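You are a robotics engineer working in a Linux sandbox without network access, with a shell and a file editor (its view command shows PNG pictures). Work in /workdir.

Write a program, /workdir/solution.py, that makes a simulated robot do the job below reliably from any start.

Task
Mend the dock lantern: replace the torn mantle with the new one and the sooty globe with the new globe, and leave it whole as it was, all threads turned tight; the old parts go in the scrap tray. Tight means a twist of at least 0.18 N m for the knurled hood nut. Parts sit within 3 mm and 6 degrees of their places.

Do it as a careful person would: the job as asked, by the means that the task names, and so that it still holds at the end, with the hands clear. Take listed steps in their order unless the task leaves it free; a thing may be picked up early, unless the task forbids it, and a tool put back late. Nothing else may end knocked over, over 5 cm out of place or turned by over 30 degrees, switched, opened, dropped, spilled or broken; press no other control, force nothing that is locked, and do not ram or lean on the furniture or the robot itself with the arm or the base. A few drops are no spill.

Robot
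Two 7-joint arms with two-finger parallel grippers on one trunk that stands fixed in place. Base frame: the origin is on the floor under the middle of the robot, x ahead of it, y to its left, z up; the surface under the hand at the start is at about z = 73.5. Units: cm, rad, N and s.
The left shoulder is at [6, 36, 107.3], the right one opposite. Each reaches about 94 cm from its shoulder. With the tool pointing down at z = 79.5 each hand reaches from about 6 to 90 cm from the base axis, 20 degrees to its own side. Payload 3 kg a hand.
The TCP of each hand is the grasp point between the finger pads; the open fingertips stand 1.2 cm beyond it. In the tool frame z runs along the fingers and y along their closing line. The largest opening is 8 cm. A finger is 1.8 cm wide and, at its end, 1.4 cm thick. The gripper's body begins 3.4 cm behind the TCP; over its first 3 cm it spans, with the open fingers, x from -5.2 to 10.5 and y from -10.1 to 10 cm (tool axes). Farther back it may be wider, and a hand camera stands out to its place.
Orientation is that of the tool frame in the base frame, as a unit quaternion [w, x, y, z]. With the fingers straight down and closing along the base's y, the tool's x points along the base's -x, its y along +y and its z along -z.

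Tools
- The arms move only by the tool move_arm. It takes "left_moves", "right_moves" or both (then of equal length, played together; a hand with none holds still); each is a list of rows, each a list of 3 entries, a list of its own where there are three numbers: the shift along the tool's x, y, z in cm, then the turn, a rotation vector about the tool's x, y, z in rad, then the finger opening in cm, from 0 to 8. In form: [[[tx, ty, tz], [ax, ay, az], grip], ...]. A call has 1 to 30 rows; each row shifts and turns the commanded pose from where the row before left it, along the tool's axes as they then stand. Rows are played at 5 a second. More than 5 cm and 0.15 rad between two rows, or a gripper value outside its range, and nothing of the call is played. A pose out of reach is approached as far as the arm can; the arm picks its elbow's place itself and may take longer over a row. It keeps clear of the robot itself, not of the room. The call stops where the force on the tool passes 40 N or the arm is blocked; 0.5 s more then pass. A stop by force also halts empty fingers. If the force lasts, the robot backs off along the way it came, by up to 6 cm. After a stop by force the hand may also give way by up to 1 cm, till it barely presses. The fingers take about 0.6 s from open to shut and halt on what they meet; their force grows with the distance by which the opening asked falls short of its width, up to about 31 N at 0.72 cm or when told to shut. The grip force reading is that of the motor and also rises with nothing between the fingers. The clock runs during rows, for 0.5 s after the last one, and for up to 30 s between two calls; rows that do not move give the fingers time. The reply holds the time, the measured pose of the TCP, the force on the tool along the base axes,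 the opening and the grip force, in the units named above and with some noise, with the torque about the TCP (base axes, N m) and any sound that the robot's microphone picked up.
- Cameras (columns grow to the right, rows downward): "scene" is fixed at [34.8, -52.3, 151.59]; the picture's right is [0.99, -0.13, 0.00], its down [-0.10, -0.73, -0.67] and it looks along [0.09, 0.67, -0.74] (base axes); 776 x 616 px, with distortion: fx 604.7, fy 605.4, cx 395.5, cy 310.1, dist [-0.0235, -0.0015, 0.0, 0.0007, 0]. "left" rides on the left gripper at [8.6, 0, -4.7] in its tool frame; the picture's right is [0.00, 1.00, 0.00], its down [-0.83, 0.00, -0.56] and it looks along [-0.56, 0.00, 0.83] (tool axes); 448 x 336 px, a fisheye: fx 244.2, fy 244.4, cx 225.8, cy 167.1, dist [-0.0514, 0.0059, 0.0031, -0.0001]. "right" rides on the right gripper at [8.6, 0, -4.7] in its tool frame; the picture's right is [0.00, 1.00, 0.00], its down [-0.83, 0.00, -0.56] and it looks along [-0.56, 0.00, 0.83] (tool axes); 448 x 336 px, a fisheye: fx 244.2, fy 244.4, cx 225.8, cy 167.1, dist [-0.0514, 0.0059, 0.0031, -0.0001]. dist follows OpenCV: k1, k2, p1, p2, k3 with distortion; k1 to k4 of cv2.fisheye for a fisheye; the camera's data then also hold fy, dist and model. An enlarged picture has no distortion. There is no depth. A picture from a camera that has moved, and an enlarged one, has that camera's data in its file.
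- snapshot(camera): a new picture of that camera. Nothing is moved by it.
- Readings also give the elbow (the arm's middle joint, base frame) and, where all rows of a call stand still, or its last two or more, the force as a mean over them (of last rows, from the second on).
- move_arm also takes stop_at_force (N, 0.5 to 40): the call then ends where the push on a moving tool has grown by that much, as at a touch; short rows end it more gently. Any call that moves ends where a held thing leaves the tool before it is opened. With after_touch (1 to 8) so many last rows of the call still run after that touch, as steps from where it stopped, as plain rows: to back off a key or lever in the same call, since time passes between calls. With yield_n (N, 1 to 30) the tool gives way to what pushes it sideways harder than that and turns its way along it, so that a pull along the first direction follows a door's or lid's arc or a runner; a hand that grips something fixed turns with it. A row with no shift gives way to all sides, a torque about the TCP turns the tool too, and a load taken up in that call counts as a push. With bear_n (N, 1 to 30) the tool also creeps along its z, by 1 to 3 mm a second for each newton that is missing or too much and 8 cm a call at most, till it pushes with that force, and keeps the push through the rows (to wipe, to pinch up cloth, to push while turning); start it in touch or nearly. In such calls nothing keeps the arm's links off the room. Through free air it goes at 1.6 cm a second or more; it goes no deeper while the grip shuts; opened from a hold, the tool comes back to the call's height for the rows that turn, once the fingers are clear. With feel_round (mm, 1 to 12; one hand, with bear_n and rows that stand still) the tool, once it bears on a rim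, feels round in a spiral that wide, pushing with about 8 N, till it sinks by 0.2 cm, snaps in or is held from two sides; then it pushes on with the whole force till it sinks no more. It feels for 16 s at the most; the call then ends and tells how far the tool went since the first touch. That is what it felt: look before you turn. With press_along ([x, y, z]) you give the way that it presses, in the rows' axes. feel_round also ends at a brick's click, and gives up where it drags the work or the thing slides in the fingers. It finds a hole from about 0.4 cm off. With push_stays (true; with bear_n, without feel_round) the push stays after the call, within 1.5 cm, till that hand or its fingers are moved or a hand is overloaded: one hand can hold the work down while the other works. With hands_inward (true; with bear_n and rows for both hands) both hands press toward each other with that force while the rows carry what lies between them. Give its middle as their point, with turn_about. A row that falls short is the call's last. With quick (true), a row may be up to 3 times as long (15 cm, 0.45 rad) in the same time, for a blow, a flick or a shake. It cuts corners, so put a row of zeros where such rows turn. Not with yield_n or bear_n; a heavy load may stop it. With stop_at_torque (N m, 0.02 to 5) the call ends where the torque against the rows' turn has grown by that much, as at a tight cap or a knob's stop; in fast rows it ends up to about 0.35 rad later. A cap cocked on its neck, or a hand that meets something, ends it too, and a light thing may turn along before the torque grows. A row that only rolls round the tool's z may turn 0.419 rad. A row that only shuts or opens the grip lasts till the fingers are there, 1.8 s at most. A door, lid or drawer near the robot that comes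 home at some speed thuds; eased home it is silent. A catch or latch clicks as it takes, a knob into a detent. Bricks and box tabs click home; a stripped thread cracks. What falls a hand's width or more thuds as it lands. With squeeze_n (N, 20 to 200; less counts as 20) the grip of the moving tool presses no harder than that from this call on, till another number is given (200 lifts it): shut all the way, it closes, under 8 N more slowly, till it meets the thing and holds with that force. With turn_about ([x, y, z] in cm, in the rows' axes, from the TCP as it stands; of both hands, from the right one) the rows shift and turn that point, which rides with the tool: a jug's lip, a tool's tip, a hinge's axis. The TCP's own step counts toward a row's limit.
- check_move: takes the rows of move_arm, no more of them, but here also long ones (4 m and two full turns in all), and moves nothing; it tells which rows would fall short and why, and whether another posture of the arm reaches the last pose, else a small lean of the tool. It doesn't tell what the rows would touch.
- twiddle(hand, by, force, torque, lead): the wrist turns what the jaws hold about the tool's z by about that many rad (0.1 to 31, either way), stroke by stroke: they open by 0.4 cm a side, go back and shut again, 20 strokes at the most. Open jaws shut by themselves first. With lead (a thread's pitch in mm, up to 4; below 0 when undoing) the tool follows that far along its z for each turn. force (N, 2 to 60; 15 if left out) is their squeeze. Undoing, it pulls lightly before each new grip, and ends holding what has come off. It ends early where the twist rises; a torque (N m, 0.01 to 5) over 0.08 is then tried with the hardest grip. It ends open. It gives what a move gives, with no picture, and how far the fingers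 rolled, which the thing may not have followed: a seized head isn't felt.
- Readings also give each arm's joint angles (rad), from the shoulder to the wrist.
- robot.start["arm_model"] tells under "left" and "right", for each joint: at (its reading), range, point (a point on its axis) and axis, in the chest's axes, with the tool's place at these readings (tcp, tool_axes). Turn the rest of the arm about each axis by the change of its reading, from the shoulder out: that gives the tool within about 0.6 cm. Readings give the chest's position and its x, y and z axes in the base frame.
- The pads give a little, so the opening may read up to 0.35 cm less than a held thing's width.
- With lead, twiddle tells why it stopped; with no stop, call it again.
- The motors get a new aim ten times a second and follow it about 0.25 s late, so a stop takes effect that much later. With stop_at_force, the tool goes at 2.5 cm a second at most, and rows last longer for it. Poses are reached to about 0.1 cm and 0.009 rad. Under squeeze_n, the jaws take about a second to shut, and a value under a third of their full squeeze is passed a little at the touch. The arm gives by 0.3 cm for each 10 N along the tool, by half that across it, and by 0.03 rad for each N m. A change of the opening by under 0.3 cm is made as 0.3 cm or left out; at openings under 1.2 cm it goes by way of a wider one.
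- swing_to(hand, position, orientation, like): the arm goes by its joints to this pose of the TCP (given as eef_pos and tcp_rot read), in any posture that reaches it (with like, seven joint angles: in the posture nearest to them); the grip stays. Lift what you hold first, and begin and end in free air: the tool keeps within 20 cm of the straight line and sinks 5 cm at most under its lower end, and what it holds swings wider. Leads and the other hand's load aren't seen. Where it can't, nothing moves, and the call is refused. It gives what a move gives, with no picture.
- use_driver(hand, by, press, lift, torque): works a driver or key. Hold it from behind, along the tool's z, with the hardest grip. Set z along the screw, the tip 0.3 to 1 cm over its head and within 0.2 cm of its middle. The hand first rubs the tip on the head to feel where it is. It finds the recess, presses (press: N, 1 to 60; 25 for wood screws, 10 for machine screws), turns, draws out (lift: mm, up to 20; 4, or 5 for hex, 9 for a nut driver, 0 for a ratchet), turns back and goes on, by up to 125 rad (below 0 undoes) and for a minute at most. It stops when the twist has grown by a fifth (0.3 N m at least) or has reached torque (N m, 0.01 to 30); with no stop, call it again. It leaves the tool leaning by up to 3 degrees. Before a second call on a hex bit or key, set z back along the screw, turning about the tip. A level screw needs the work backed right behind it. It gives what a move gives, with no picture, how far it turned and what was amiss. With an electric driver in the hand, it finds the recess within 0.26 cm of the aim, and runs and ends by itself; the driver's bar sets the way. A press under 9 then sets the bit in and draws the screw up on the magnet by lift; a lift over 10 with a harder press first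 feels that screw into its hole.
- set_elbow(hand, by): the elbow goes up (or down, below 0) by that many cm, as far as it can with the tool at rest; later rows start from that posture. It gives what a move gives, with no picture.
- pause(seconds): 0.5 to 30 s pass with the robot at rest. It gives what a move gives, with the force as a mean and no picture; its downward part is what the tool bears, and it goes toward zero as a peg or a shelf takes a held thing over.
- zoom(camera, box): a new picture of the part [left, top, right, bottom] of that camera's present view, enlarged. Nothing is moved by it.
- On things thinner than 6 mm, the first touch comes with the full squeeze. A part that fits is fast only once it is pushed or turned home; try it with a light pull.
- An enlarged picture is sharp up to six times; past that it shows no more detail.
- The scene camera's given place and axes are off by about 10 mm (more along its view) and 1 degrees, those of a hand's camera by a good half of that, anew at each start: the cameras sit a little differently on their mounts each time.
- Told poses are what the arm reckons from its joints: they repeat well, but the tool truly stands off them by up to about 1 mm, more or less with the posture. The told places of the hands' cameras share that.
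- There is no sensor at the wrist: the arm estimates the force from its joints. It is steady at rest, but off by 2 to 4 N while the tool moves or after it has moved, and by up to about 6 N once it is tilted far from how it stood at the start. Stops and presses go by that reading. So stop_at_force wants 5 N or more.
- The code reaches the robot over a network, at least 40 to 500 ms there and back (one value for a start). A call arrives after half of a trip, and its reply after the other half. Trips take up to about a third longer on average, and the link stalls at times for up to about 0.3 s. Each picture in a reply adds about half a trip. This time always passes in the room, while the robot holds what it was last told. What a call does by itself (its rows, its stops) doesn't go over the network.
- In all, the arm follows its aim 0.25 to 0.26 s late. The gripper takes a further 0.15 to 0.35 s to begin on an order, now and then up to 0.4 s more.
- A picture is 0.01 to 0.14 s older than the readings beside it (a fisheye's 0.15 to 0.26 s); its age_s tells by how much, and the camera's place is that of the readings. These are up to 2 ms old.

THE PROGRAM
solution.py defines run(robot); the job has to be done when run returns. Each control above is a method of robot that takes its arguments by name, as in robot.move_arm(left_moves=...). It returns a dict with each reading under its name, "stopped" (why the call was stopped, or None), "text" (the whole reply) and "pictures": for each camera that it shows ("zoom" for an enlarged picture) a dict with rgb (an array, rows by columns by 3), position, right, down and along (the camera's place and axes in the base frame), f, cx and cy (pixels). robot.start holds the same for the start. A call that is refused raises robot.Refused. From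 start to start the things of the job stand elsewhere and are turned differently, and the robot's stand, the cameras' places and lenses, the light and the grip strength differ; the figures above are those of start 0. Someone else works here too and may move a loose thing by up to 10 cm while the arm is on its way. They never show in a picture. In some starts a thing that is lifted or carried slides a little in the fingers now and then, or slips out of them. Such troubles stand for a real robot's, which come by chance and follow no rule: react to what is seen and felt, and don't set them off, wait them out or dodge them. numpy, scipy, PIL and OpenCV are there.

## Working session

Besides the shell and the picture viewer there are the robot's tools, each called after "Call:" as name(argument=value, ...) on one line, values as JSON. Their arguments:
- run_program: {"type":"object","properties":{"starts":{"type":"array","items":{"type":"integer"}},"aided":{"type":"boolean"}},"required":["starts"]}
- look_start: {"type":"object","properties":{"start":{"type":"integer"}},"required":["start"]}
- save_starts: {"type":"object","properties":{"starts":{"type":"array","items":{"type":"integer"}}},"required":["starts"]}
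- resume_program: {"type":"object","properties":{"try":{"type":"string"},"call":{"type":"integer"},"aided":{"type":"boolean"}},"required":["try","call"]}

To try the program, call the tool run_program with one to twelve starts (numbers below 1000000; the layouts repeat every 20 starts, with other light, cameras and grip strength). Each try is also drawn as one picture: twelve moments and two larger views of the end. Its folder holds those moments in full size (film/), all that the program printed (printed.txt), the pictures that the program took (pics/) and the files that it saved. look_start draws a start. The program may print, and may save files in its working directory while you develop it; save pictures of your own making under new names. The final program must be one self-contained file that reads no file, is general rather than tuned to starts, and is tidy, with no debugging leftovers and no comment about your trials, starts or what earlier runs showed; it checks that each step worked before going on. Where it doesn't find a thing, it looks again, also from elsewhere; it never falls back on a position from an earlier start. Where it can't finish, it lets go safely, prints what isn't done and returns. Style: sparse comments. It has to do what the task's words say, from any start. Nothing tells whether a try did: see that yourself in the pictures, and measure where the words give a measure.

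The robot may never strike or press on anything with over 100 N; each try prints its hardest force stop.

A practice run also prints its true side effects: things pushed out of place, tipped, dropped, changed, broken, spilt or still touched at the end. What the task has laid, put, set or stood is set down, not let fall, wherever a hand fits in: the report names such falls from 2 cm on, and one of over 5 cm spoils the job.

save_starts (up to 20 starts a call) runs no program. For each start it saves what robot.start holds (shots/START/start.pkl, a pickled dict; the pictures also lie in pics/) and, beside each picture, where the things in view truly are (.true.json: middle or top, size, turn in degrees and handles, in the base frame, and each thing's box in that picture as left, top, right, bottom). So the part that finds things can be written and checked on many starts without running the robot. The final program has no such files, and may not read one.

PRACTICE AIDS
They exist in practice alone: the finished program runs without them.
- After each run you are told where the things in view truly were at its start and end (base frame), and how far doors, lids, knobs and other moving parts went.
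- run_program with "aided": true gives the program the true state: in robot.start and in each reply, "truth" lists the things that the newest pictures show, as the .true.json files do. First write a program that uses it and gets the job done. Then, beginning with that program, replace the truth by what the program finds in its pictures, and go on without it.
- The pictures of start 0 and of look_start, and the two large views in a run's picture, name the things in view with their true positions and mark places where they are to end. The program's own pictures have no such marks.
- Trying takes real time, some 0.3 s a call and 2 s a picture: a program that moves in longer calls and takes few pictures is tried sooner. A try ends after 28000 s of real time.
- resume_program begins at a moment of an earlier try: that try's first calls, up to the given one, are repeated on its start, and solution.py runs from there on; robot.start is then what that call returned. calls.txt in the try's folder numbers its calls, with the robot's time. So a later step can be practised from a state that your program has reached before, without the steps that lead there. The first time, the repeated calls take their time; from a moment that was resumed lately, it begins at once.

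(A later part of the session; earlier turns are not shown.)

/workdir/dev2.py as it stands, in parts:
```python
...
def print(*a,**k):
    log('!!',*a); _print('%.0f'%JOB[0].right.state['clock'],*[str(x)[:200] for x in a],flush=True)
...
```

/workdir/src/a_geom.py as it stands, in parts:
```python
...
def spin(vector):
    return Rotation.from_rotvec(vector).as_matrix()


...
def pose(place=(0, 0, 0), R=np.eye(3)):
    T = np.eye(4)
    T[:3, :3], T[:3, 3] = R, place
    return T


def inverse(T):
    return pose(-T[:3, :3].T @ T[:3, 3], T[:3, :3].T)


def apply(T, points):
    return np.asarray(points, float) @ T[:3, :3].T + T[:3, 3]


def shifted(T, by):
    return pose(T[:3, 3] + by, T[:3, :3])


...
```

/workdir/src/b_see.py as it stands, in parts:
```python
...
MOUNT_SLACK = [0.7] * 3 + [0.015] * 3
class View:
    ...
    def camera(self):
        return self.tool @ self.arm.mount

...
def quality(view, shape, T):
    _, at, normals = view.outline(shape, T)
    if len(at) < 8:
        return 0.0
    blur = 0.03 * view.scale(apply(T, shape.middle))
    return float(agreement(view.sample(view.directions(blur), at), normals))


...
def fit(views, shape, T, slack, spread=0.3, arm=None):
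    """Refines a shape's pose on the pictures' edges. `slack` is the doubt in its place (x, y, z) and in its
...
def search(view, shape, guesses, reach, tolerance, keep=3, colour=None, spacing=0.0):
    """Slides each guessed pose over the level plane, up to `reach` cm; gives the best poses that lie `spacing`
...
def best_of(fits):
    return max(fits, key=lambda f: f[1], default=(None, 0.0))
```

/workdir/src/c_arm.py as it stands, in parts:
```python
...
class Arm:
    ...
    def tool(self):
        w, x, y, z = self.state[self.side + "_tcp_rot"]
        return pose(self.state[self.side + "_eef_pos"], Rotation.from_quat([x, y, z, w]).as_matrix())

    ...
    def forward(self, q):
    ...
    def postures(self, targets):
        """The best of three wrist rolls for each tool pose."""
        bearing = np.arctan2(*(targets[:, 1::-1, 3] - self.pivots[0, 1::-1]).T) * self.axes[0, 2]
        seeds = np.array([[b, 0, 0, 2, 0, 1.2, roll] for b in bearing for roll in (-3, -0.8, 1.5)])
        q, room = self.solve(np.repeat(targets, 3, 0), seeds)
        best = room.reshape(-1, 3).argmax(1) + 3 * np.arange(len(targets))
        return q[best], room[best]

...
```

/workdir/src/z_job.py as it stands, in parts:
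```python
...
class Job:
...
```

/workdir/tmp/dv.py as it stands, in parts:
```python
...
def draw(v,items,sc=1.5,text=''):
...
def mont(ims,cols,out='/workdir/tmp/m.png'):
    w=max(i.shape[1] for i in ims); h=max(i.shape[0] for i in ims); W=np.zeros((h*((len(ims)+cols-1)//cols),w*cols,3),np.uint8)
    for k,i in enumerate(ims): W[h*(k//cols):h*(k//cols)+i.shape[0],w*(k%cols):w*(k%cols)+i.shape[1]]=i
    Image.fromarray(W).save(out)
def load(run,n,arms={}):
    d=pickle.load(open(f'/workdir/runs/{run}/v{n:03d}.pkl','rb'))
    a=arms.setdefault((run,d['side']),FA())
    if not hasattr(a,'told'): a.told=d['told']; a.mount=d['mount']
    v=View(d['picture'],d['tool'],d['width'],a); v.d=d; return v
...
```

```bash
cd /workdir && sed -n '125,135p' runs/017_start0/calls.txt | cut -c1-600; cat tmp/dv.py; python - <<'E'
import pickle,glob
for f in sorted(glob.glob('runs/017_start0/v0[1-3]*.pkl')):
    d=pickle.load(open(f,'rb')); t=d['truth']
    print(f[-8:],d['call'],round(d['clock']),t['dock lantern']['centre'],t['dock lantern']['yaw'],t['knurled hood nut']['centre'],t['knurled hood nut']['yaw'],t['lantern hood']['yaw'])
E
grep -h twist runs/017_start7/log.txt | cut -c1-200
```

```text
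125 288.0 s move_arm
126 290.2 s move_arm
127 290.4 s zoom
128 291.8 s move_arm
129 294.6 s move_arm
130 295.6 s move_arm
131 297.4 s move_arm
132 298.7 s move_arm
133 298.8 s zoom
134 300.6 s move_arm
135 302.9 s move_arm
import sys,pickle,time; sys.path.insert(0,'/workdir')
import glob
for f in sorted(glob.glob('/workdir/src/[a-y]_*.py')): exec(compile(open(f).read(),f,'exec'))
np.set_printoptions(precision=2,suppress=True,linewidth=200)
from PIL import Image
MT=pose((8.6,0,-4.74),np.array([[0,1,0],[-.827,0,-.5622],[-.5622,0,.827]]).T)
class FA:
    def __init__(s): s.mount=MT.copy()
def oldview(f,arm):
    d=pickle.load(open(f,'rb')); Rc=np.c_[d['right'],d['down'],d['along']]
    return View(d,pose(d['tool'][0],Rc@MT[:3,:3].T),d['width'],arm)
def draw(v,items,sc=1.5,text=''):
    im=v.picture['rgb'].copy(); im[v.usable<.5]=(im[v.usable<.5]*[1,.6,1]).astype(np.uint8)
    im=cv2.resize(im,None,fx=sc,fy=sc,interpolation=cv2.INTER_CUBIC)
    for k,(sh,T) in enumerate(items):
        _,at,_=v.outline(sh,T)
        for u in at:
            if np.all(np.abs(u)<5000): cv2.circle(im,tuple(np.round(((u+.5)*sc-.5)*16).astype(int).tolist()),16,[(0,255,0),(0,255,255),(255,0,255),(0,80,255),(255,255,0)][k%5],-1,cv2.LINE_AA,4)
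    cv2.putText(im,text,(4,14),0,.5,(0,255,255),1)
    return im
def mont(ims,cols,out='/workdir/tmp/m.png'):
    w=max(i.shape[1] for i in ims); h=max(i.shape[0] for i in ims); W=np.zeros((h*((len(ims)+cols-1)//cols),w*cols,3),np.uint8)
    for k,i in enumerate(ims): W[h*(k//cols):h*(k//cols)+i.shape[0],w*(k%cols):w*(k%cols)+i.shape[1]]=i
    Image.fromarray(W).save(out)
def load(run,n,arms={}):
    d=pickle.load(open(f'/workdir/runs/{run}/v{n:03d}.pkl','rb'))
    a=arms.setdefault((run,d['side']),FA())
    if not hasattr(a,'told'): a.told=d['told']; a.mount=d['mount']
    v=View(d['picture'],d['tool'],d['width'],a); v.d=d; return v
def dm(a): D=inverse(a.told)@a.mount; return np.r_[a.mount[:3,3]-a.told[:3,3],np.degrees(rotvec(D[:3,:3]))]
v010.pkl 22 39 [40.2, 14.7, 84.7] -100.0 [40.2, 14.6, 95.7] -100.0 -100.0
v011.pkl 24 43 [40.2, 14.7, 84.7] -100.0 [40.2, 14.6, 95.7] -100.0 -100.0
v012.pkl 27 52 [40.2, 14.7, 84.7] -100.0 [40.2, 14.6, 95.7] -100.0 -100.0
v013.pkl 28 52 [40.2, 14.7, 84.7] -100.0 [40.2, 14.6, 95.7] -100.0 -100.0
v014.pkl 30 57 [40.2, 14.7, 84.7] -100.0 [40.2, 14.6, 95.7] -100.0 -100.0
v015.pkl 32 63 [40.2, 14.7, 84.7] -100.0 [40.2, 14.6, 95.7] -100.0 -100.0
v016.pkl 34 66 [40.2, 14.7, 84.7] -100.0 [40.2, 14.6, 95.7] -100.0 -100.0
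v017.pkl 36 68 [40.2, 14.7, 84.7] -100.0 [40.2, 14.6, 95.7] -100.0 -100.0
v018.pkl 38 72 [40.2, 14.7, 84.7] -100.0 [40.2, 14.6, 95.7] -100.0 -100.0
v019.pkl 97 200 [40.3, 14.7, 84.7] -100.0 [40.2, 14.6, 98.6] 63.0 -100.0
v020.pkl 102 208 [40.2, 14.7, 84.7] -100.0 [40.2, 14.7, 96.5] 63.0 -100.0
v021.pkl 105 217 [40.2, 14.7, 84.7] -100.0 [40.2, 14.7, 96.5] 63.0 -100.0
v022.pkl 123 282 [40.1, 14.5, 84.7] 144.0 [40.1, 14.5, 98.7] -9.0 142.0
v023.pkl 127 290 [40.1, 14.5, 84.7] 144.0 [57.8, 7.4, 77.7] 91.0 142.0
v024.pkl 133 299 [40.1, 14.5, 84.7] 144.0 [58.5, 7.5, 74.6] 91.0 143.0
v025.pkl 136 303 [40.1, 14.5, 84.7] 144.0 [58.5, 7.5, 74.6] 91.0 143.0
v026.pkl 150 323 [40.1, 14.5, 84.7] 144.0 [58.5, 7.5, 74.6] 91.0 143.0
v027.pkl 154 331 [40.1, 14.5, 84.7] 144.0 [58.5, 7.5, 74.6] 91.0 162.0
v028.pkl 160 339 [40.1, 14.5, 84.7] 144.0 [58.5, 7.5, 74.6] 91.0 162.0
v029.pkl 163 345 [40.1, 14.5, 84.7] 144.0 [58.5, 7.5, 74.6] 91.0 162.0
v030.pkl 170 358 [40.1, 14.5, 84.7] 144.0 [58.5, 7.5, 74.6] 91.0 162.0
v031.pkl 175 372 [40.1, 14.5, 84.7] 144.0 [58.5, 7.5, 74.6] 91.0 162.0
v032.pkl 181 381 [40.1, 14.5, 84.7] 144.0 [58.5, 7.5, 74.6] 91.0 162.0
v033.pkl 184 385 [40.1, 14.5, 84.7] 144.0 [58.5, 7.5, 74.6] 91.0 162.0
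v034.pkl 195 406 [40.1, 14.5, 84.7] 144.0 [58.5, 7.5, 74.6] 91.0 162.0
v035.pkl 199 412 [40.1, 14.5, 84.7] 144.0 [58.5, 7.5, 74.6] 91.0 162.0
v036.pkl 201 417 [40.1, 14.5, 84.7] 144.0 [58.5, 7.5, 74.6] 91.0 162.0
v037.pkl 207 426 [40.1, 14.5, 84.7] 144.0 [58.5, 7.5, 74.6] 91.0 162.0
v038.pkl 209 428 [40.1, 14.5, 84.7] 144.0 [58.5, 7.5, 74.6] 91.0 162.0
v039.pkl 211 431 [40.1, 14.5, 84.7] 144.0 [58.5, 7.5, 74.6] 91.0 162.0
  92.8 #47 v18    twist -0.42 4.18 False [31.28 -4.38 96.25] [-3.3, -0.3, 11.4] [0.09, -0.15, -0.1] 39.2 
 106.7 #54 v18    twist -0.42 4.18 False [31.22 -4.4  96.32] [-4.3, -3.6, 12.5] [-0.18, -0.31, -0.1] 39.2 
 121.3 #62 v18    twist -0.42 4.18 False [31.19 -4.39 96.47] [-3.5, -5.5, 13.1] [0.0, -0.04, -0.17] 38.7 
 132.5 #67 v18    twist -0.42 4.18 False [31.26 -4.38 96.52] [-3.8, -0.2, 10.9] [-0.24, -0.27, -0.08] 38.9 
 147.2 #75 v18    twist -0.42 4.18 False [31.2  -4.41 96.54] [-4.4, -5.0, 12.8] [-0.25, -0.14, -0.09] 39.5 
 159.6 #81 v18    twist -0.42 4.18 False [31.27 -4.36 96.7 ] [-5.0, -4.2, 12.5] [-0.12, -0.28, -0.14] 38.9 
 171.1 #86 v18    twist -0.42 4.18 False [31.25 -4.4  96.76] [-3.8, -2.9, 11.1] [-0.1, -0.14, -0.19] 39.1 
 182.7 #91 v18    twist -0.42 4.18 False [31.29 -4.37 96.85] [-1.5, -3.4, 10.9] [0.06, -0.3, -0.15] 39.0 
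 685.0 #369 v70    twist 0.42 4.18 False [31.32 -4.38 96.84] [-3.7, -0.9, 13.0] [-0.4, -0.22, -0.1] 38.8 
 697.2 #374 v70    twist 0.42 4.18 False [31.25 -4.32 96.79] [-6.6, -2.2, 10.2] [0.05, -0.06, -0.07] 39.0 
 713.1 #382 v70    twist 0.42 4.18 False [31.31 -4.27 96.73] [-7.9, -1.2, 12.3] [-0.03, -0.24, -0.16] 38.9 
 725.3 #388 v70    twist 0.42 4.18 False [31.22 -4.26 96.7 ] [-8.1, -1.3, 10.8] [-0.03, -0.26, -0.09] 38.4 
 736.5 #393 v70    twist 0.42 4.18 False [31.25 -4.27 96.61] [-8.1, -0.8, 12.1] [-0.04, -0.31, -0.15] 38.5 
 753.0 #401 v70    twist 0.42 4.18 False [31.33 -4.25 96.51] [-9.6, -1.2, 13.2] [0.02, -0.2, -0.06] 39.5 
 764.5 #406 v70    twist 0.42 4.17 False [31.31 -4.29 96.37] [-6.0, -2.6, 11.7] [-0.07, -0.23, -0.06] 38.6 
 774.3 #410 v70    twist 0.42 4.18 False [31.3  -4.27 96.29] [-7.6, 0.2, 8.3] [-0.06, -0.3, -0.01] 38.7 
 784.3 #414 v70    twist 0.42 4.18 False [31.35 -4.27 96.25] [-6.3, 0.9, 10.3] [-0.2, -0.15, -0.12] 38.8 
 792.0 #419 v70    twist 0.42 0.47 True [31.41 -4.26 96.22] [-0.1, 1.4, 1.3] [-0.16, -0.24, -0.05] 38.3 ([31.3, -4.3, 95.7], 213.0, -100.0)
 802.1 #427 v70    twist 0.10 0.02 True [31.39 -4.27 96.2 ] [-1.9, 1.3, 1.8] [-0.2, -0.32, -0.12] 39.4 ([31.4, -4.3, 95.7], 210.0, -99.0)
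 806.7 #430 v70    twist 0.05 0.50 False [31.51 -4.27 96.06] [-0.6, -4.7, 9.8] [-0.07, -0.25, -0.08] 39.3 ([31.3, -4.3, 95.7], 209.0, -99.0)
 815.1 #437 v70    twist 0.10 0.03 True [31.37 -4.28 96.22] [-2.3, -0.9, 1.5] [0.12, -0.41, -0.1] 39.4 ([31.3, -4.3, 95.7], 209.0, -99.0)
 819.7 #440 v70    twist 0.05 0.49 False [31.42 -4.29 96.19] [-2.5, -4.9, 10.1] [-0.01, -0.31, -0.01] 38.7 ([31.3, -4.3, 95.7], 209.0, -99.0)
```

```bash
cd /workdir && cat > tmp/ar.py <<'E'
exec(open('/workdir/tmp/dv.py').read())
exec(compile(open('/workdir/src/z_job.py').read(),'z','exec'))
class FR:
    class Refused(Exception): pass
    def __init__(s,st): s.start=st
def job_of(run):
    f=f'/workdir/runs/{run}/start.pkl' if isinstance(run,str) else f'/workdir/shots/{run}/start.pkl'
    return Job(FR(pickle.load(open(f,'rb'))))
E
python - <<'E'
exec(open('/workdir/tmp/ar.py').read())
j=job_of('017_start0'); a=j.right
print(a.limits)
for q in ([-1.92,-0.98,2.54,1.62,0.76,0.73,-3.39],[0.02,0.44,1.07,1.88,-0.45,1.08,-3.49],[-2.03,-0.99,2.45,1.63,0.8,0.82,-3.41],[-1.92,-1.02,2.51,1.58,0.77,0.81,-2.87]):
    p,R,piv,ax=a.forward(np.array([q])); print(p[0]); print(piv[0]); print(ax[0,5])
    T=pose(p[0],R[0]); qq,room=a.postures(T[None]); print('mine',qq,a.forward(qq)[2][0,3])
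E
grep -rh "blocked" runs/*/printed.txt runs/*/log.txt | cut -c1-250 | head; grep -h "let go\|closed" runs/017*/log.txt | sed 's/.*hd/hd/' | awk '{print}' | head -80
```

```text
[[-2.86 -1.73 -2.86  0.1  -2.86 -0.58 -3.65]
 [ 2.86  1.73  2.86  3.04  2.86  3.12  2.08]]
[58.51  7.75 76.02]
[[  5.98 -36.   107.29]
 [  5.98 -36.   107.29]
 [ 14.97 -11.35 124.9 ]
 [ 20.65  -9.39 119.25]
 [ 49.16   4.78  96.25]
 [ 49.16   4.78  96.25]
 [ 58.09   7.43  86.  ]]
[-0.26  0.96  0.02]
mine [[ 0.61  0.84  0.09  1.66 -0.13  0.59 -2.88]] [ 29.39 -18.75 122.15]
[ 40.4   14.5  102.05]
[[  5.98 -36.   107.29]
 [  5.98 -36.   107.29]
 [ 19.44 -35.74 135.88]
 [ 22.88 -28.44 134.19]
 [ 37.55   6.15 122.73]
 [ 37.55   6.15 122.73]
 [ 40.29  14.53 112.05]]
[-0.95  0.3  -0.01]
mine [[ 2.13  0.81 -1.43  1.84  0.84  1.28  1.98]] [  0.33 -11.51 128.14]
[64.6  -2.79 76.99]
[[  5.98 -36.   107.29]
 [  5.98 -36.   107.29]
 [ 17.7  -12.33 124.64]
 [ 23.95 -11.54 119.33]
 [ 55.63  -3.35  97.6 ]
 [ 55.63  -3.35  97.6 ]
 [ 64.51  -2.74  86.98]]
[-0.08  1.   -0.01]
mine [[ 0.44  0.81  0.08  1.68 -0.11  0.65 -2.9 ]] [ 31.53 -23.16 123.06]
[58.59  6.96 75.1 ]
[[  5.98 -36.   107.29]
 [  5.98 -36.   107.29]
 [ 15.2  -10.71 123.84]
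 [ 20.97  -9.11 118.16]
 [ 50.18   4.71  95.83]
 [ 50.18   4.71  95.83]
 [ 58.63   6.98  85.1 ]]
[-0.26  0.97 -0.  ]
mine [[ 0.7   0.87 -0.01  1.63  0.02  0.65 -2.46]] [ 28.61 -17.18 121.44]
 304.1 #126 v27     move_arm  [61.68 17.26 79.31]  stopped in row 9 (right hand): the arm was blocked; the commanded pose is now the measured one
Trying again: the right arm was stopped: stopped in row 9 (right hand): the arm was blocked; the commanded pose is now the measured one.
 319.1 #129 v27     move_arm  [61.78 17.37 79.42]  stopped in row 9 (right hand): the arm was blocked; the commanded pose is now the measured one
Trying again: the right arm was stopped: stopped in row 9 (right hand): the arm was blocked; the commanded pose is now the measured one.
 334.0 #132 v27     move_arm  [61.72 17.38 79.5 ]  stopped in row 9 (right hand): the arm was blocked (hand on something outside); the commanded pose is now the measured one
Trying again: the right arm was stopped: stopped in row 9 (right hand): the arm was blocked (hand on something outside); the commanded pose is now the measured one.
 349.0 #135 v27     move_arm  [61.74 17.43 79.31]  stopped in row 9 (right hand): the arm was blocked; the commanded pose is now the measured one
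Trying again: the right arm was stopped: stopped in row 9 (right hand): the arm was blocked; the commanded pose is now the measured one.
 364.0 #138 v27     move_arm  [61.7  17.41 79.39]  stopped in row 9 (right hand): the arm was blocked; the commanded pose is now the measured one
Trying again: the right arm was stopped: stopped in row 9 (right hand): the arm was blocked; the commanded pose is now the measured one.
hd 93 lean 0 [ 0.02  0.44  1.07  1.88 -0.45  1.08 -3.49]
hd 29 lean 2 [-1.92 -0.98  2.54  1.62  0.76  0.73 -3.39]
hd 0 lean 0 [-1.28 -0.55  2.18  1.95  0.56  0.93 -2.53]
hd 20 lean 0 [-2.03 -0.99  2.45  1.63  0.8   0.82 -3.41]
hd 40 lean 40 [-1.51 -0.43  2.6   2.37  0.43 -0.25 -3.09]
hd 140 lean 40 [-2.01 -1.31  2.32  1.12  1.5   1.51  0.81]
hd 150 lean 45 [-1.5  -0.74  2.1   1.93  1.29  1.59  0.59]
hd 120 lean 45 [-1.93 -0.74  2.09  2.29  1.36  1.49  0.29]
hd 140 lean 52 [-1.59 -0.83  2.16  1.85  1.5   1.62  0.67]
hd -50 lean 53 [-1.2  -0.96  2.14  2.3  -0.18  0.59 -1.06]
hd -119 lean 52 [-0.23  0.69 -0.1   1.85  0.61  1.42  0.35]
hd -159 lean 53 [0.15 0.32 0.17 2.22 0.47 1.42 0.41]
hd -150 lean 45 [-0.09  0.48 -0.04  2.14  0.3   1.28  0.2 ]
hd -159 lean 45 [0.2  0.26 0.21 2.21 0.47 1.32 0.5 ]
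hd 140 lean 40 [-2.08 -1.25  2.47  1.12  1.36  1.44  0.82]
hd 160 lean 40 [-1.66 -0.74  2.29  1.7   1.09  1.56  0.61]
hd 130 lean 0 [-1.83 -1.19  2.15  1.6   1.13  1.02  0.82]
hd -140 lean 1 [-1.18 -0.64  2.05  1.95  0.68  0.97 -0.16]
hd -0 lean 0 [-1.92 -1.02  2.51  1.58  0.77  0.81 -2.87]
hd -0 lean 0 [-1.79 -0.75  2.32  1.63  0.62  1.04 -2.79]
hd 20 lean 1 [ 0.12  1.04  0.36  1.37 -0.43  0.83 -2.87]
hd -0 lean 0 [ 0.12  0.27  0.58  2.14 -0.2   0.78 -2.31]
hd 10 lean 0 [ 0.13  0.76  0.35  1.84 -0.42  0.61 -2.59]
hd 20 lean 40 [ 0.27  0.25  0.35  2.29 -1.85  0.24 -1.14]
hd -20 lean 40 [ 0.25  1.07 -0.03  1.34 -1.21  0.36 -1.47]
hd 0 lean 45 [ 0.56  0.3   0.24  2.23 -1.59  0.58 -0.98]
hd -89 lean 44 [ 0.34  0.72 -0.09  1.75 -0.79  1.09 -0.78]
hd -1 lean 52 [ 0.52  0.28  0.25  2.32 -1.86  0.66 -0.72]
hd -100 lean 51 [ 0.52  0.89 -0.12  1.51 -0.62  1.38 -0.65]
hd 170 lean 0 [ 0.33  1.   -0.06  1.37  0.08  0.77  0.06]
hd 21 lean 0 [ 0.09  1.04  0.5   1.44 -0.59  0.83 -2.71]
hd 0 lean 0 [ 0.24  0.62  0.64  1.66 -0.43  1.01 -2.12]
hd -0 lean 1 [-0.04  0.93  0.44  1.55 -0.5   0.79 -2.53]
hd 30 lean 40 [ 0.44  0.49  0.27  1.96 -1.56  0.2  -1.54]
hd 30 lean 40 [ 0.41  0.44  0.3   1.99 -1.45  0.21 -1.66]
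hd -50 lean 40 [ 0.7   0.7   0.31  1.51 -0.9   1.33 -0.9 ]
hd 90 lean 40 [0.26 0.91 0.34 1.68 0.95 0.44 1.15]
hd 110 lean 45 [0.29 0.49 0.42 1.99 0.97 0.69 1.1 ]
hd 110 lean 45 [0.29 0.37 0.41 2.   0.94 0.77 1.19]
hd 160 lean 45 [0.29 0.81 0.38 1.4  0.36 1.46 0.85]
hd 151 lean 45 [-0.09  0.59  0.22  1.99  0.35  1.25  0.43]
hd 130 lean 52 [0.26 0.76 0.4  1.61 0.72 1.09 1.01]
hd -69 lean 52 [ 0.42  0.68  0.36  1.96 -1.07  1.33 -0.44]
hd -174 lean 18 [-1.35 -0.99  2.13  2.65  2.12  0.57 -0.95]
hd -90 lean 81 [-2.56 -1.23  2.33  1.63  2.07  1.99  0.63]
hd -100 lean 52 [-2.3  -1.22  2.1   1.64  1.81  1.74  0.68]
hd -120 lean 52 [-1.88 -0.98  1.89  2.01  1.53  1.88  0.47]
hd -170 lean 45 [-2.24 -1.2   1.97  1.76  0.85  1.82 -0.5 ]
hd -109 lean 45 [-1.81 -1.01  1.82  1.98  1.61  1.77  0.69]
hd 80 lean 40 [0.18 0.93 0.46 1.72 0.99 0.26 1.21]
hd 100 lean 40 [0.26 0.53 0.49 1.92 0.79 0.54 1.4 ]
hd 120 lean 0 [ 0.33  0.86  0.01  1.58 -0.01  0.71  1.39]
hd 170 lean 0 [ 0.56  0.54  0.26  1.68 -0.16  0.95  1.05]
hd 140 lean 0 [ 0.42  0.95  0.07  1.48 -0.09  0.72  1.23]
hd 1 lean 0 [ 0.26  0.59  0.63  1.65 -0.4   1.03 -2.14]
hd -50 lean 1 [ 0.27  0.61  0.38  2.22 -0.54  0.4  -1.18]
hd 0 lean 0 [ 0.23  0.38  0.78  2.06 -0.35  0.84 -1.94]
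hd 20 lean 0 [ 0.23  0.91  0.53  1.65 -0.63  0.76 -2.43]
hd 30 lean 40 [ 0.43  0.29  0.51  2.25 -1.74  0.37 -1.18]
hd -70 lean 40 [ 0.47  0.89  0.2   1.59 -0.94  1.14 -0.67]
hd -0 lean 45 [ 0.69  0.42  0.48  2.08 -1.41  0.89 -0.96]
hd -70 lean 41 [ 0.27  0.43  0.19  2.26 -1.08  0.93 -0.59]
hd -0 lean 52 [ 0.63  0.4   0.52  2.21 -1.61  0.95 -0.77]
hd -80 lean 53 [ 0.45  0.59  0.26  2.09 -0.95  1.29 -0.36]
hd 130 lean 52 [ 0.26  0.72  0.13  1.8  -0.46  1.51 -0.24]
hd 141 lean 53 [ 0.41  0.45  0.25  2.   -0.12  1.63  0.05]
hd 146 lean 39 [ 0.02  0.46 -0.03  2.14 -0.27  1.19 -0.38]
hd 151 lean 45 [0.41 0.34 0.28 2.08 0.02 1.51 0.17]
hd -70 lean 40 [ 0.46  0.89  0.21  1.59 -0.96  1.14 -0.67]
hd -20 lean 40 [ 0.66  0.39  0.49  2.08 -1.13  1.02 -0.9 ]
hd 0 lean 0 [ 0.27  0.89  0.47  1.66 -0.56  0.73 -2.12]
hd -40 lean 0 [ 0.34  0.32  0.66  2.07 -0.27  0.83 -1.3 ]
hd 10 lean 3 [ 0.29  0.34  0.72  2.06 -0.37  0.85 -2.08]
hd 40 lean 0 [ 0.24  0.36  0.76  2.06 -0.33  0.86 -2.65]
hd -90 lean 3 [ 0.44  0.3   0.56  2.08 -0.29  0.81 -0.39]
hd -90 lean 1 [ 0.42  0.32  0.57  2.08 -0.23  0.8  -0.45]
hd -100 lean 0 [ 0.39  0.59  0.27  2.23 -0.43  0.36 -0.38]
hd -22 lean 1 [ 0.36  0.29  0.63  2.05 -0.24  0.86 -1.63]
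hd 20 lean 1 [ 0.68  0.56 -0.12  2.25  0.18  0.35 -3.07]
hd -0 lean 0 [ 0.92 -0.21 -0.02  2.69 -0.01  0.65 -2.24]
```

```bash
cd /workdir && ls runs/017_start0/film && python - <<'E'
exec(open('/workdir/tmp/ar.py').read())
import glob
st=pickle.load(open('shots/0/start.pkl','rb')); sc=st['pictures']['scene']
j=job_of('017_start0'); a=j.right
Rc=np.c_[sc['right'],sc['down'],sc['along']]
def pr(P):
    l=(np.atleast_2d(P)-sc['position'])@Rc; return l[:,:2]/l[:,2:]*sc['f']+[sc['cx'],sc['cy']], sc['f']/l[:,2]
fs=sorted(glob.glob('runs/017_start0/film/*')); ims=[]
for f,q in ((fs[7],[-1.28,-0.55,2.18,1.95,0.56,0.93,-2.53]),(fs[8],[-1.5,-0.74,2.1,1.93,1.29,1.59,0.59])):
    im=np.array(Image.open(f).convert('RGB')); s=im.shape[1]/776; print(f,im.shape)
    _,_,piv,ax=a.forward(np.array([q])); piv,ax=piv[0],ax[0]
    for P,c in ((piv[4],(0,255,0)),(piv[4]+10*ax[5],(255,0,0)),(piv[4]-10*ax[5],(0,0,255)),(piv[3],(0,255,0))):
        u,k=pr(P); cv2.circle(im,tuple((u[0]*s).astype(int).tolist()),5,c,-1)
    ims.append(im)
mont(ims,2)
E
```

```text
00_0s.png
01_29s.png
02_68s.png
03_91s.png
04_118s.png
05_152s.png
06_221s.png
07_310s.png
08_387s.png
09_485s.png
10_634s.png
11_772s.png
runs/017_start0/film/07_310s.png (400, 640, 3)
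runs/017_start0/film/08_387s.png (400, 640, 3)
```

View /workdir/tmp/m.png

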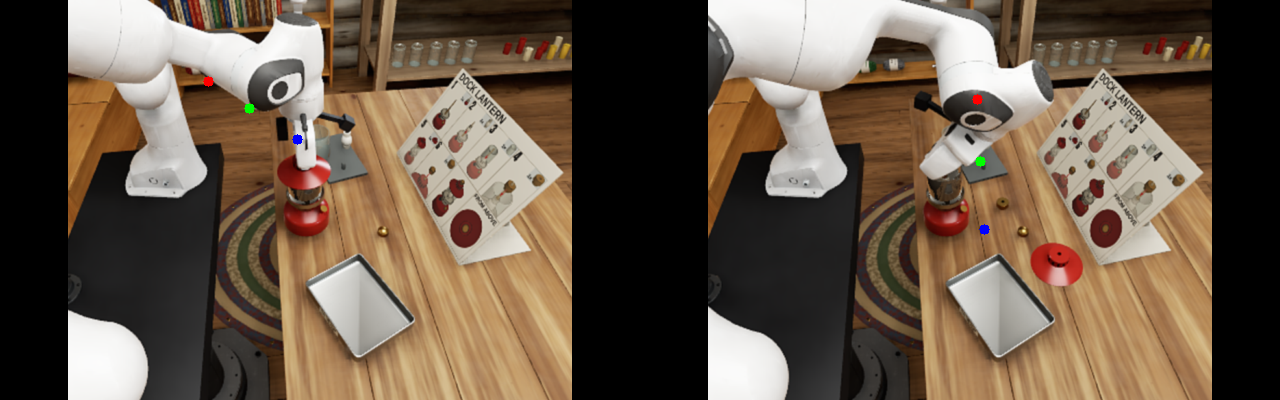

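```bash
cd /workdir && python - <<'E'
exec(open('/workdir/tmp/ar.py').read())
j=job_of('017_start12')
ims=[]
for n in range(2,14):
    v=load('017_start12',n); T=pose((52.0,9.2,73.5))
    ims.append(draw(v,[(j.cap,T)],0.8,'%d q%.2f'%(n,quality(v,j.cap,T))))
mont(ims,4)
E
```

```text
(no output)
```

View /workdir/tmp/m.png

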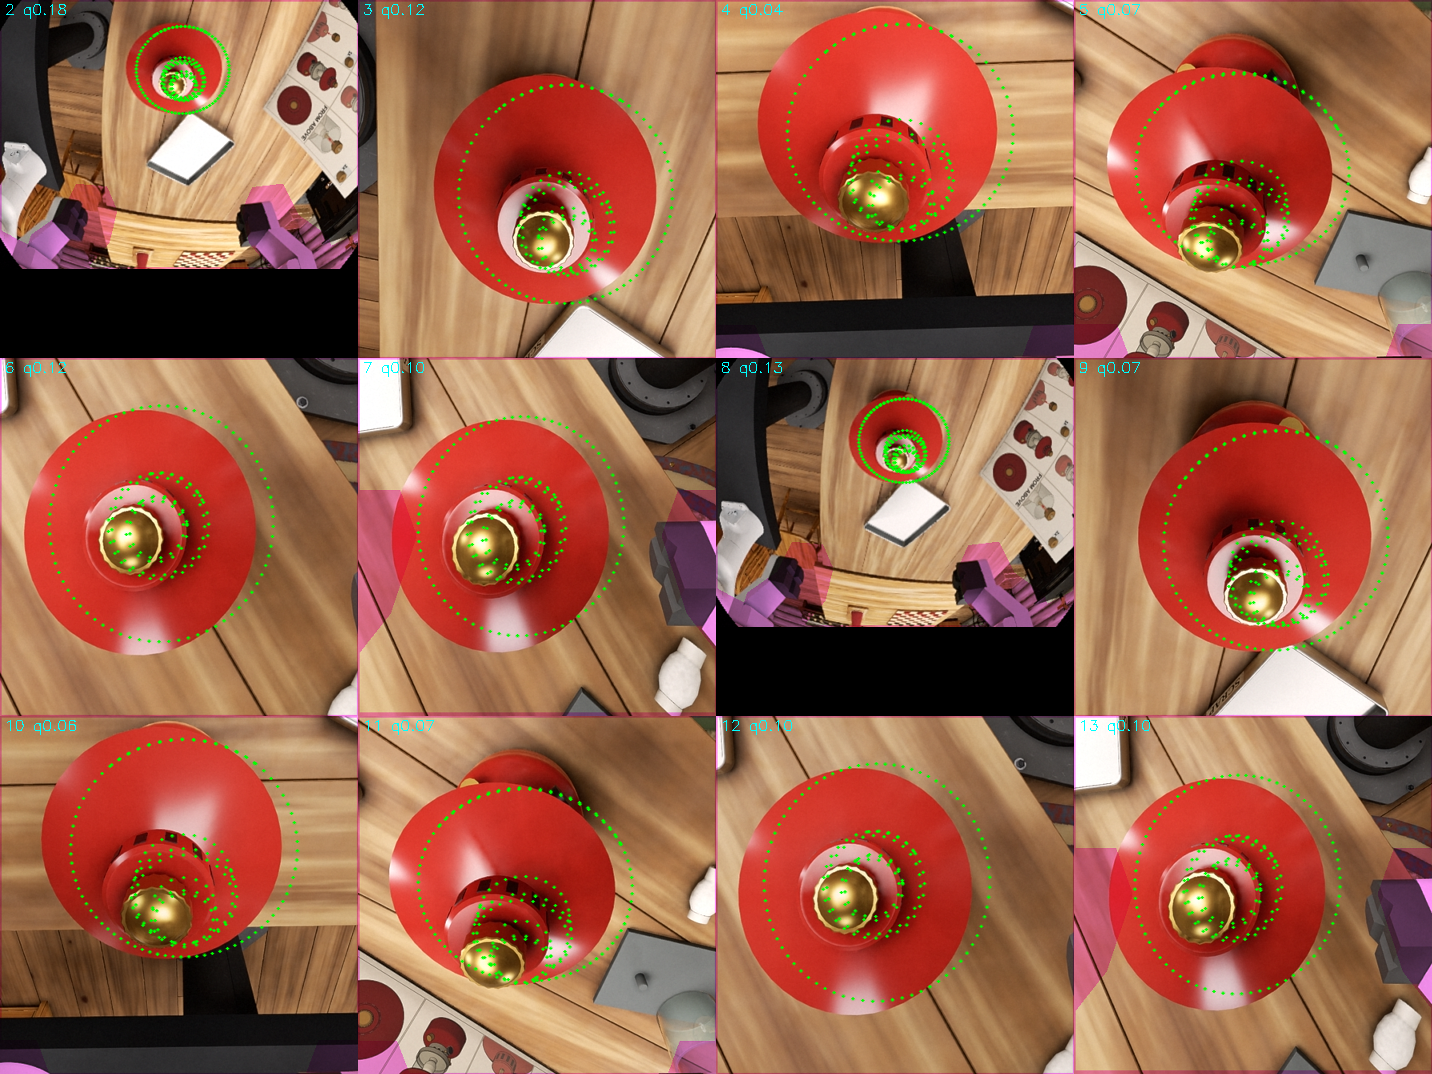

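```bash
cd /workdir && cat > tmp/cal2.py <<'E'
exec(open('/workdir/tmp/ar.py').read())
from multiprocessing import Pool
from scipy.optimize import least_squares
def line_up(arm, views, shape, T):
    """Finds how the camera sits on the hand, and a shape's place, from views of it."""
    seen = []
    for view in views:
        starts = search(view, shape, [T], 3, 0.3, 3)
        found, good = best_of(fit([view], shape, S, [2, 2, 2, 0.03, 0.03, 0], 0.6) for S in starts)
        if good > 0.4:
            seen.append((view.tool @ arm.mount, apply(inverse(view.camera()) @ found, shape.middle)))
    def misfit(x):
        change = pose(x[3:6], spin(x[6:]))
        places = [apply(camera @ change, point) - apply(T, shape.middle) - x[:3] for camera, point in seen]
        return np.r_[np.ravel(places) / 0.15, x / [3, 3, 1, *MOUNT_SLACK]]
    x = least_squares(misfit, np.zeros(9), loss="soft_l1").x
    arm.mount, T = arm.mount @ pose(x[3:6], spin(x[6:])), shifted(T, x[:3])
    for spread in (0.4, 0.2):
        T, good = fit(views, shape, T, [3, 3, 1, 0, 0, 0], spread, arm)
    return T, good, len(seen)
def one(a):
    run,n0,seed=a
    j=job_of('017_start12'); arms={}
    vs=[load(run,n,arms) for n in range(n0,n0+5)]; arm=vs[0].arm
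    true=np.array(vs[0].d['truth']['dock lantern']['centre'])-[0,0,11.2]
    r=np.random.default_rng(seed)
    arm.mount=arm.told@pose(r.normal(size=3)*.5*(seed>0),spin(r.normal(size=3)*.012*(seed>0)))
    T0=pose(true+np.r_[r.normal(size=2)*.9,0])
    t=time.time(); T,g,n=line_up(arm,vs,j.cap,T0)
    return '%s %d %d n%d q%.2f err %s mount %s %.1fs'%(run,n0,seed,n,g,T[:3,3]-true,dm(arm),time.time()-t)
if __name__=='__main__':
    L=[('017_start12',n,s) for n in (3,9,15) for s in range(3)]+[('017_start%d'%k,n,s) for k in (0,1,3,5,7) for n in (3,13) for s in range(3)]
    with Pool(8) as p:
        for x in p.map(one,L): print(x)
E
nproc; OMP_NUM_THREADS=1 python tmp/cal2.py; grep -h calib runs/017*/log.txt
```

```text
2
017_start12 3 0 n5 q0.77 err [ 0.05 -0.01  0.03] mount [-0.5   1.07  0.79  0.1   0.08  0.48] 7.5s
017_start12 3 1 n5 q0.77 err [ 0.05 -0.01  0.03] mount [-0.5   1.07  0.79  0.1   0.08  0.48] 8.5s
017_start12 3 2 n5 q0.77 err [ 0.05 -0.01  0.03] mount [-0.5   1.07  0.79  0.1   0.08  0.48] 7.5s
017_start12 9 0 n5 q0.76 err [ 0.05 -0.02 -0.01] mount [-0.49  1.03  0.84  0.05  0.21  0.52] 8.8s
017_start12 9 1 n5 q0.76 err [ 0.05 -0.02 -0.01] mount [-0.49  1.03  0.84  0.05  0.21  0.52] 8.1s
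017_start12 9 2 n5 q0.76 err [ 0.05 -0.02 -0.01] mount [-0.49  1.03  0.84  0.05  0.21  0.52] 6.2s
017_start12 15 0 n5 q0.76 err [0.07 0.03 0.03] mount [-0.55  1.03  0.72  0.26  0.24  0.55] 8.2s
017_start12 15 1 n5 q0.76 err [0.07 0.03 0.03] mount [-0.55  1.03  0.72  0.26  0.24  0.55] 8.6s
017_start12 15 2 n5 q0.76 err [0.07 0.03 0.03] mount [-0.55  1.03  0.72  0.26  0.24  0.55] 8.3s
017_start0 3 0 n5 q0.72 err [ 0.01 -0.03  0.02] mount [ 0.39 -0.01 -0.26  0.19  0.51  0.2 ] 7.3s
017_start0 3 1 n5 q0.72 err [ 0.01 -0.03  0.02] mount [ 0.39 -0.01 -0.26  0.19  0.51  0.2 ] 8.1s
017_start0 3 2 n5 q0.72 err [ 0.01 -0.03  0.02] mount [ 0.39 -0.01 -0.26  0.19  0.51  0.2 ] 7.9s
017_start0 13 0 n5 q0.71 err [-0.   -0.01  0.08] mount [ 0.48 -0.11 -1.07 -0.5   0.16 -0.16] 7.5s
017_start0 13 1 n5 q0.71 err [-0.   -0.01  0.08] mount [ 0.48 -0.11 -1.07 -0.5   0.16 -0.16] 8.7s
017_start0 13 2 n5 q0.71 err [-0.   -0.01  0.08] mount [ 0.48 -0.11 -1.07 -0.5   0.16 -0.16] 7.0s
017_start1 3 0 n5 q0.75 err [-0.01 -0.13  0.54] mount [ 0.16 -0.33 -1.71 -0.52  0.34  0.32] 6.6s
017_start1 3 1 n5 q0.75 err [-0.01 -0.13  0.65] mount [ 0.16 -0.33 -1.81 -0.52  0.31  0.35] 8.2s
017_start1 3 2 n5 q0.75 err [-0.01 -0.13  0.56] mount [ 0.16 -0.33 -1.73 -0.52  0.33  0.33] 9.3s
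017_start1 13 0 n4 q0.00 err [ 0.05 -0.28 -0.49] mount [-0.62  0.58  0.1  -0.22  0.16 -0.03] 11.6s
017_start1 13 1 n4 q0.00 err [ 0.   -0.21 -0.37] mount [-0.47  0.44  0.05 -0.75  0.59  0.2 ] 10.8s
017_start1 13 2 n4 q0.00 err [-0.05 -0.05 -0.3 ] mount [-0.22  0.26  0.17 -1.58  1.08  0.6 ] 13.8s
017_start3 3 0 n5 q0.73 err [-0.    0.01 -0.02] mount [ 0.67  0.18 -0.79 -0.18 -0.42  0.18] 5.7s
017_start3 3 1 n5 q0.73 err [-0.    0.01 -0.02] mount [ 0.67  0.18 -0.79 -0.18 -0.42  0.18] 7.9s
017_start3 3 2 n5 q0.73 err [-0.    0.01 -0.02] mount [ 0.67  0.18 -0.79 -0.18 -0.42  0.18] 8.3s
017_start3 13 0 n5 q0.73 err [0.03 0.04 0.02] mount [-0.23  0.31  0.24  0.15  0.6   0.18] 8.6s
017_start3 13 1 n5 q0.73 err [0.03 0.04 0.02] mount [-0.23  0.31  0.24  0.15  0.6   0.18] 9.1s
017_start3 13 2 n5 q0.73 err [0.03 0.04 0.02] mount [-0.23  0.31  0.24  0.15  0.6   0.18] 7.3s
017_start5 3 0 n5 q0.72 err [-0.01 -0.05  0.06] mount [ 0.1  -0.27  0.53 -0.38  0.41  0.5 ] 7.6s
017_start5 3 1 n5 q0.72 err [-0.01 -0.05  0.06] mount [ 0.1  -0.27  0.53 -0.38  0.41  0.5 ] 7.1s
017_start5 3 2 n5 q0.72 err [-0.01 -0.05  0.06] mount [ 0.1  -0.27  0.53 -0.38  0.41  0.5 ] 7.5s
017_start5 13 0 n5 q0.72 err [ 0.01 -0.11  0.02] mount [ 0.06 -0.46  0.06  0.29  0.06  0.24] 7.9s
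017_start5 13 1 n5 q0.72 err [ 0.01 -0.11  0.02] mount [ 0.06 -0.46  0.06  0.29  0.06  0.24] 7.6s
017_start5 13 2 n5 q0.72 err [ 0.01 -0.11  0.02] mount [ 0.06 -0.46  0.06  0.29  0.06  0.24] 5.3s
017_start7 3 0 n5 q0.76 err [ 0.02 -0.07  0.03] mount [ 0.13 -0.07 -1.07 -0.07 -0.17  0.01] 2.8s
017_start7 3 1 n5 q0.76 err [ 0.02 -0.07  0.03] mount [ 0.13 -0.07 -1.07 -0.07 -0.17  0.02] 5.9s
017_start7 3 2 n5 q0.76 err [ 0.02 -0.07  0.03] mount [ 0.13 -0.07 -1.07 -0.07 -0.17  0.02] 2.5s
017_start7 13 0 n5 q0.76 err [ 0.04 -0.09  0.01] mount [-0.59  0.61  1.42  0.17 -0.01 -0.12] 5.8s
017_start7 13 1 n5 q0.76 err [ 0.04 -0.09  0.01] mount [-0.59  0.61  1.42  0.17 -0.01 -0.12] 2.7s
017_start7 13 2 n5 q0.76 err [ 0.04 -0.09  0.01] mount [-0.59  0.61  1.42  0.17 -0.01 -0.12] 5.4s
  28.9 #16 v7 calib left [ 0.39 -0.01 -0.26] [40.21 14.67 84.72] tilt 0.0 ERR [ 0.01 -0.03  0.02] (true tilt 0) q0.89
  68.1 #36 v17 calib right [ 0.48 -0.11 -1.07] [40.2  14.69 84.78] tilt 0.0 ERR [-0.   -0.01  0.08] (true tilt 0) q0.71
  33.7 #20 v9 calib left [ 0.15 -0.27 -1.11] [49.69 -0.13 84.65] tilt 0.0 ERR [-0.01 -0.13 -0.05] (true tilt 0) q0.88
  71.8 #40 v19 calib right [-0.74  0.8   0.29] [49.74 -0.12 84.68] tilt 0.0 ERR [ 0.04 -0.12 -0.02] (true tilt 0) q0.76
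  26.0 #16 v7 calib left [ 0.67  0.18 -0.79] [54.   11.51 84.68] tilt 0.0 ERR [-0.    0.01 -0.02] (true tilt 0) q0.84
  64.3 #36 v17 calib right [-0.23  0.31  0.24] [54.03 11.54 84.72] tilt 0.0 ERR [0.03 0.04 0.02] (true tilt 0) q0.73
  29.2 #16 v7 calib left [ 0.1  -0.27  0.53] [39.09 12.15 84.76] tilt 0.0 ERR [-0.01 -0.05  0.06] (true tilt 0) q0.87
  67.5 #36 v17 calib right [ 0.06 -0.46  0.06] [39.11 12.09 84.72] tilt 0.0 ERR [ 0.01 -0.11  0.02] (true tilt 0) q0.72
  32.1 #16 v7 calib left [ 0.13 -0.07 -1.07] [31.22 -4.37 84.73] tilt 0.0 ERR [ 0.02 -0.07  0.03] (true tilt 0) q0.85
  72.9 #36 v17 calib right [-0.59  0.61  1.42] [31.24 -4.39 84.71] tilt 0.0 ERR [ 0.04 -0.09  0.01] (true tilt 0) q0.76
```

```bash
cd /workdir && python - <<'E'
exec(open('/workdir/tmp/ar.py').read())
ims=[]
for n in (58,59,64,65,66,67,71,77):
    v=load('017_start5',n); ims.append(draw(v,[],0.8,'%d'%n))
    t=v.d['truth']; print(n,[(k[:6],t[k]['centre'],t[k]['yaw'],t[k].get('tilt')) for k in ('dock lantern','new globe','burner head','lantern hood','new mantle')])
mont(ims,4)
E
```

```text
58 [('dock l', [39.1, 12.3, 84.7], -99.0, 0), ('new gl', [39.0, 12.2, 87.2], -179.0, 0), ('burner', [32.9, 14.4, 99.5], -149.0, 0), ('lanter', [57.6, 7.1, 75.6], -79.0, 0), ('new ma', [39.0, 12.3, 86.0], -93.0, 0)]
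59 [('dock l', [39.1, 12.3, 84.7], -99.0, 0), ('new gl', [39.1, 12.2, 87.7], -178.0, 7), ('burner', [39.1, 12.2, 90.3], -148.0, 0), ('lanter', [57.6, 7.1, 75.6], -79.0, 0), ('new ma', [39.0, 12.3, 86.0], -93.0, 0)]
64 [('dock l', [39.1, 12.3, 84.7], -99.0, 0), ('new gl', [39.1, 12.2, 87.7], -178.0, 7), ('burner', [39.1, 12.2, 90.3], -148.0, 0), ('lanter', [34.1, 16.3, 100.5], -120.0, 0), ('new ma', [39.0, 12.3, 86.0], -93.0, 0)]
65 [('dock l', [39.1, 12.3, 84.7], -99.0, 0), ('new gl', [39.1, 12.2, 87.7], -178.0, 7), ('burner', [39.1, 12.2, 90.3], -148.0, 0), ('lanter', [39.1, 12.2, 93.1], -118.0, 3), ('new ma', [39.0, 12.3, 86.0], -93.0, 0)]
66 [('dock l', [39.1, 12.3, 84.7], -99.0, 0), ('new gl', [39.1, 12.2, 87.7], -178.0, 7), ('burner', [39.1, 12.2, 90.3], -148.0, 0), ('lanter', [39.1, 12.2, 93.1], -118.0, 3), ('new ma', [39.0, 12.3, 86.0], -93.0, 0)]
67 [('dock l', [39.1, 12.3, 84.7], -99.0, 0), ('new gl', [39.1, 12.2, 87.7], -178.0, 7), ('burner', [39.1, 12.2, 90.3], -148.0, 0), ('lanter', [39.1, 12.2, 93.1], -118.0, 3), ('new ma', [39.0, 12.3, 86.0], -93.0, 0)]
71 [('dock l', [39.1, 12.3, 84.7], -99.0, 0), ('new gl', [39.1, 12.2, 87.6], -178.0, 7), ('burner', [39.1, 12.2, 90.3], -148.0, 0), ('lanter', [39.1, 12.2, 93.1], -88.0, 3), ('new ma', [39.0, 12.3, 86.0], -93.0, 0)]
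77 [('dock l', [39.1, 12.3, 84.7], -99.0, 0), ('new gl', [39.1, 12.2, 87.2], -177.0, 0), ('burner', [39.1, 12.2, 90.3], -148.0, 0), ('lanter', [39.1, 12.2, 92.5], -88.0, 0), ('new ma', [39.0, 12.3, 86.0], -93.0, 0)]
```

View /workdir/tmp/m.png

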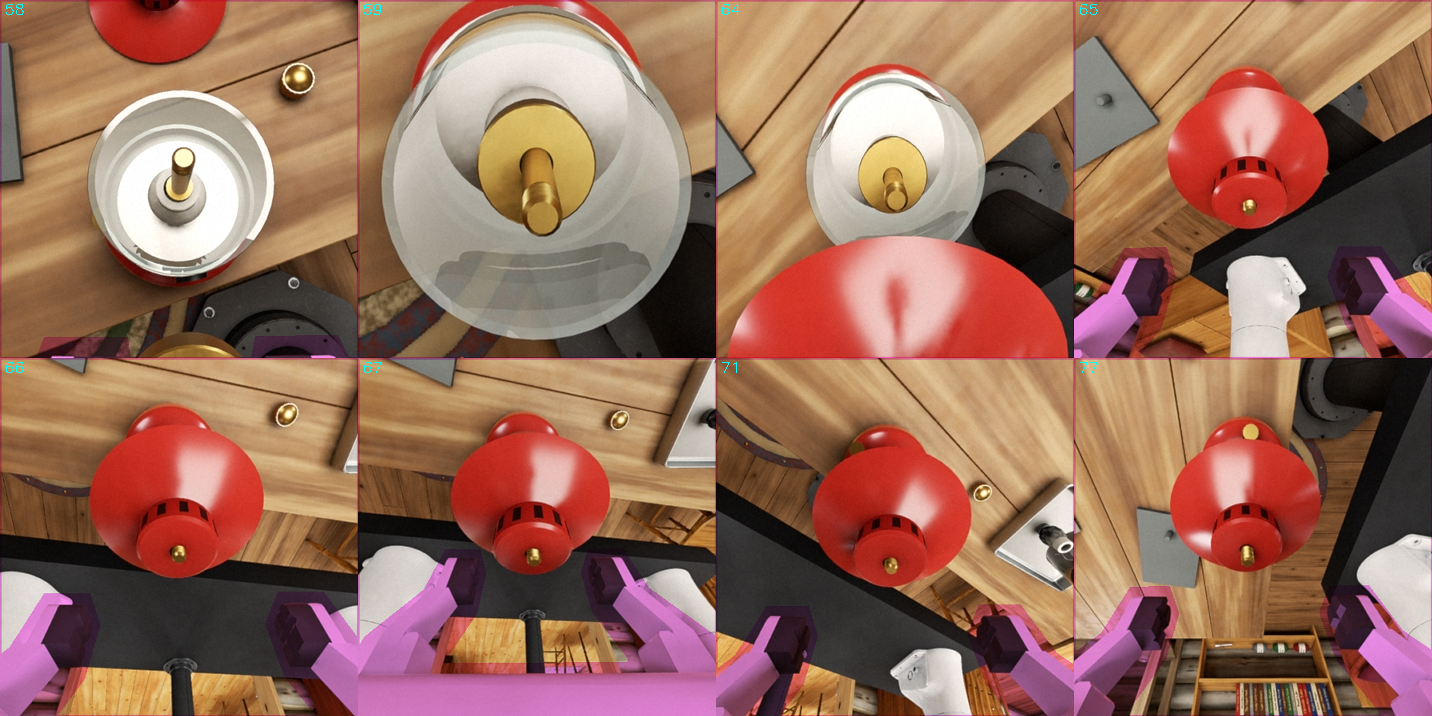

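```bash
cd /workdir && python - <<'E'
exec(open('/workdir/tmp/ar.py').read())
ims=[]
for r,n in (('017_start3',46),('017_start3',47),('017_start3',48),('017_start3',49),('017_start1',45),('017_start1',46),('017_start0',72),('017_start0',73)):
    v=load(r,n); ims.append(draw(v,[],0.8,'%d'%n))
    t=v.d['truth']; print(n,v.tool[:3,3],v.tool[:3,2],t['new mantle'])
mont(ims,4)
E
```

```text
46 [41.86 27.16 81.18] [ 0.34  0.04 -0.94] {'name': 'new mantle', 'centre': [44.1, 27.3, 75.0], 'size': [3.3, 3.3, 5.7], 'yaw': 100.0, 'tilt': 99, 'foot_top_z': [72.4, 77.6]}
47 [41.95 27.2  77.69] [ 0.31  0.03 -0.95] {'name': 'new mantle', 'centre': [44.1, 27.3, 75.0], 'size': [3.3, 3.3, 5.7], 'yaw': 100.0, 'tilt': 99, 'foot_top_z': [72.4, 77.6]}
48 [41.92 27.15 80.12] [ 0.31  0.03 -0.95] {'name': 'new mantle', 'centre': [44.6, 27.4, 80.0], 'size': [3.3, 3.3, 5.7], 'yaw': 94.0, 'tilt': 87, 'foot_top_z': [77.7, 82.3]}
49 [68.35 19.44 81.59] [ 0.   -0.99 -0.15] {'name': 'new mantle', 'centre': [68.4, 18.8, 78.9], 'size': [3.3, 3.3, 5.7], 'yaw': 158.0, 'tilt': 13, 'foot_top_z': [75.7, 82.2]}
45 [75.46 15.68 77.29] [ 0.  0. -1.] {'name': 'new mantle', 'centre': [73.3, 16.1, 75.0], 'size': [3.3, 3.3, 5.7], 'yaw': 58.0, 'tilt': 99, 'foot_top_z': [72.4, 77.6]}
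46 [75.49 15.65 79.88] [-0. -0. -1.] {'name': 'new mantle', 'centre': [73.1, 16.1, 80.0], 'size': [3.3, 3.3, 5.7], 'yaw': 58.0, 'tilt': 99, 'foot_top_z': [77.4, 82.6]}
72 [ 55.78  12.42 106.07] [ 0.25 -0.43 -0.87] {'name': 'new mantle', 'centre': [40.0, 14.6, 86.0], 'size': [3.3, 3.3, 5.7], 'yaw': 7.0, 'tilt': 0, 'foot_top_z': [83.2, 88.9]}
73 [60.03 11.22 83.25] [-0.14  0.75 -0.65] {'name': 'new mantle', 'centre': [40.0, 14.6, 86.0], 'size': [3.3, 3.3, 5.7], 'yaw': 7.0, 'tilt': 0, 'foot_top_z': [83.2, 88.9]}
```

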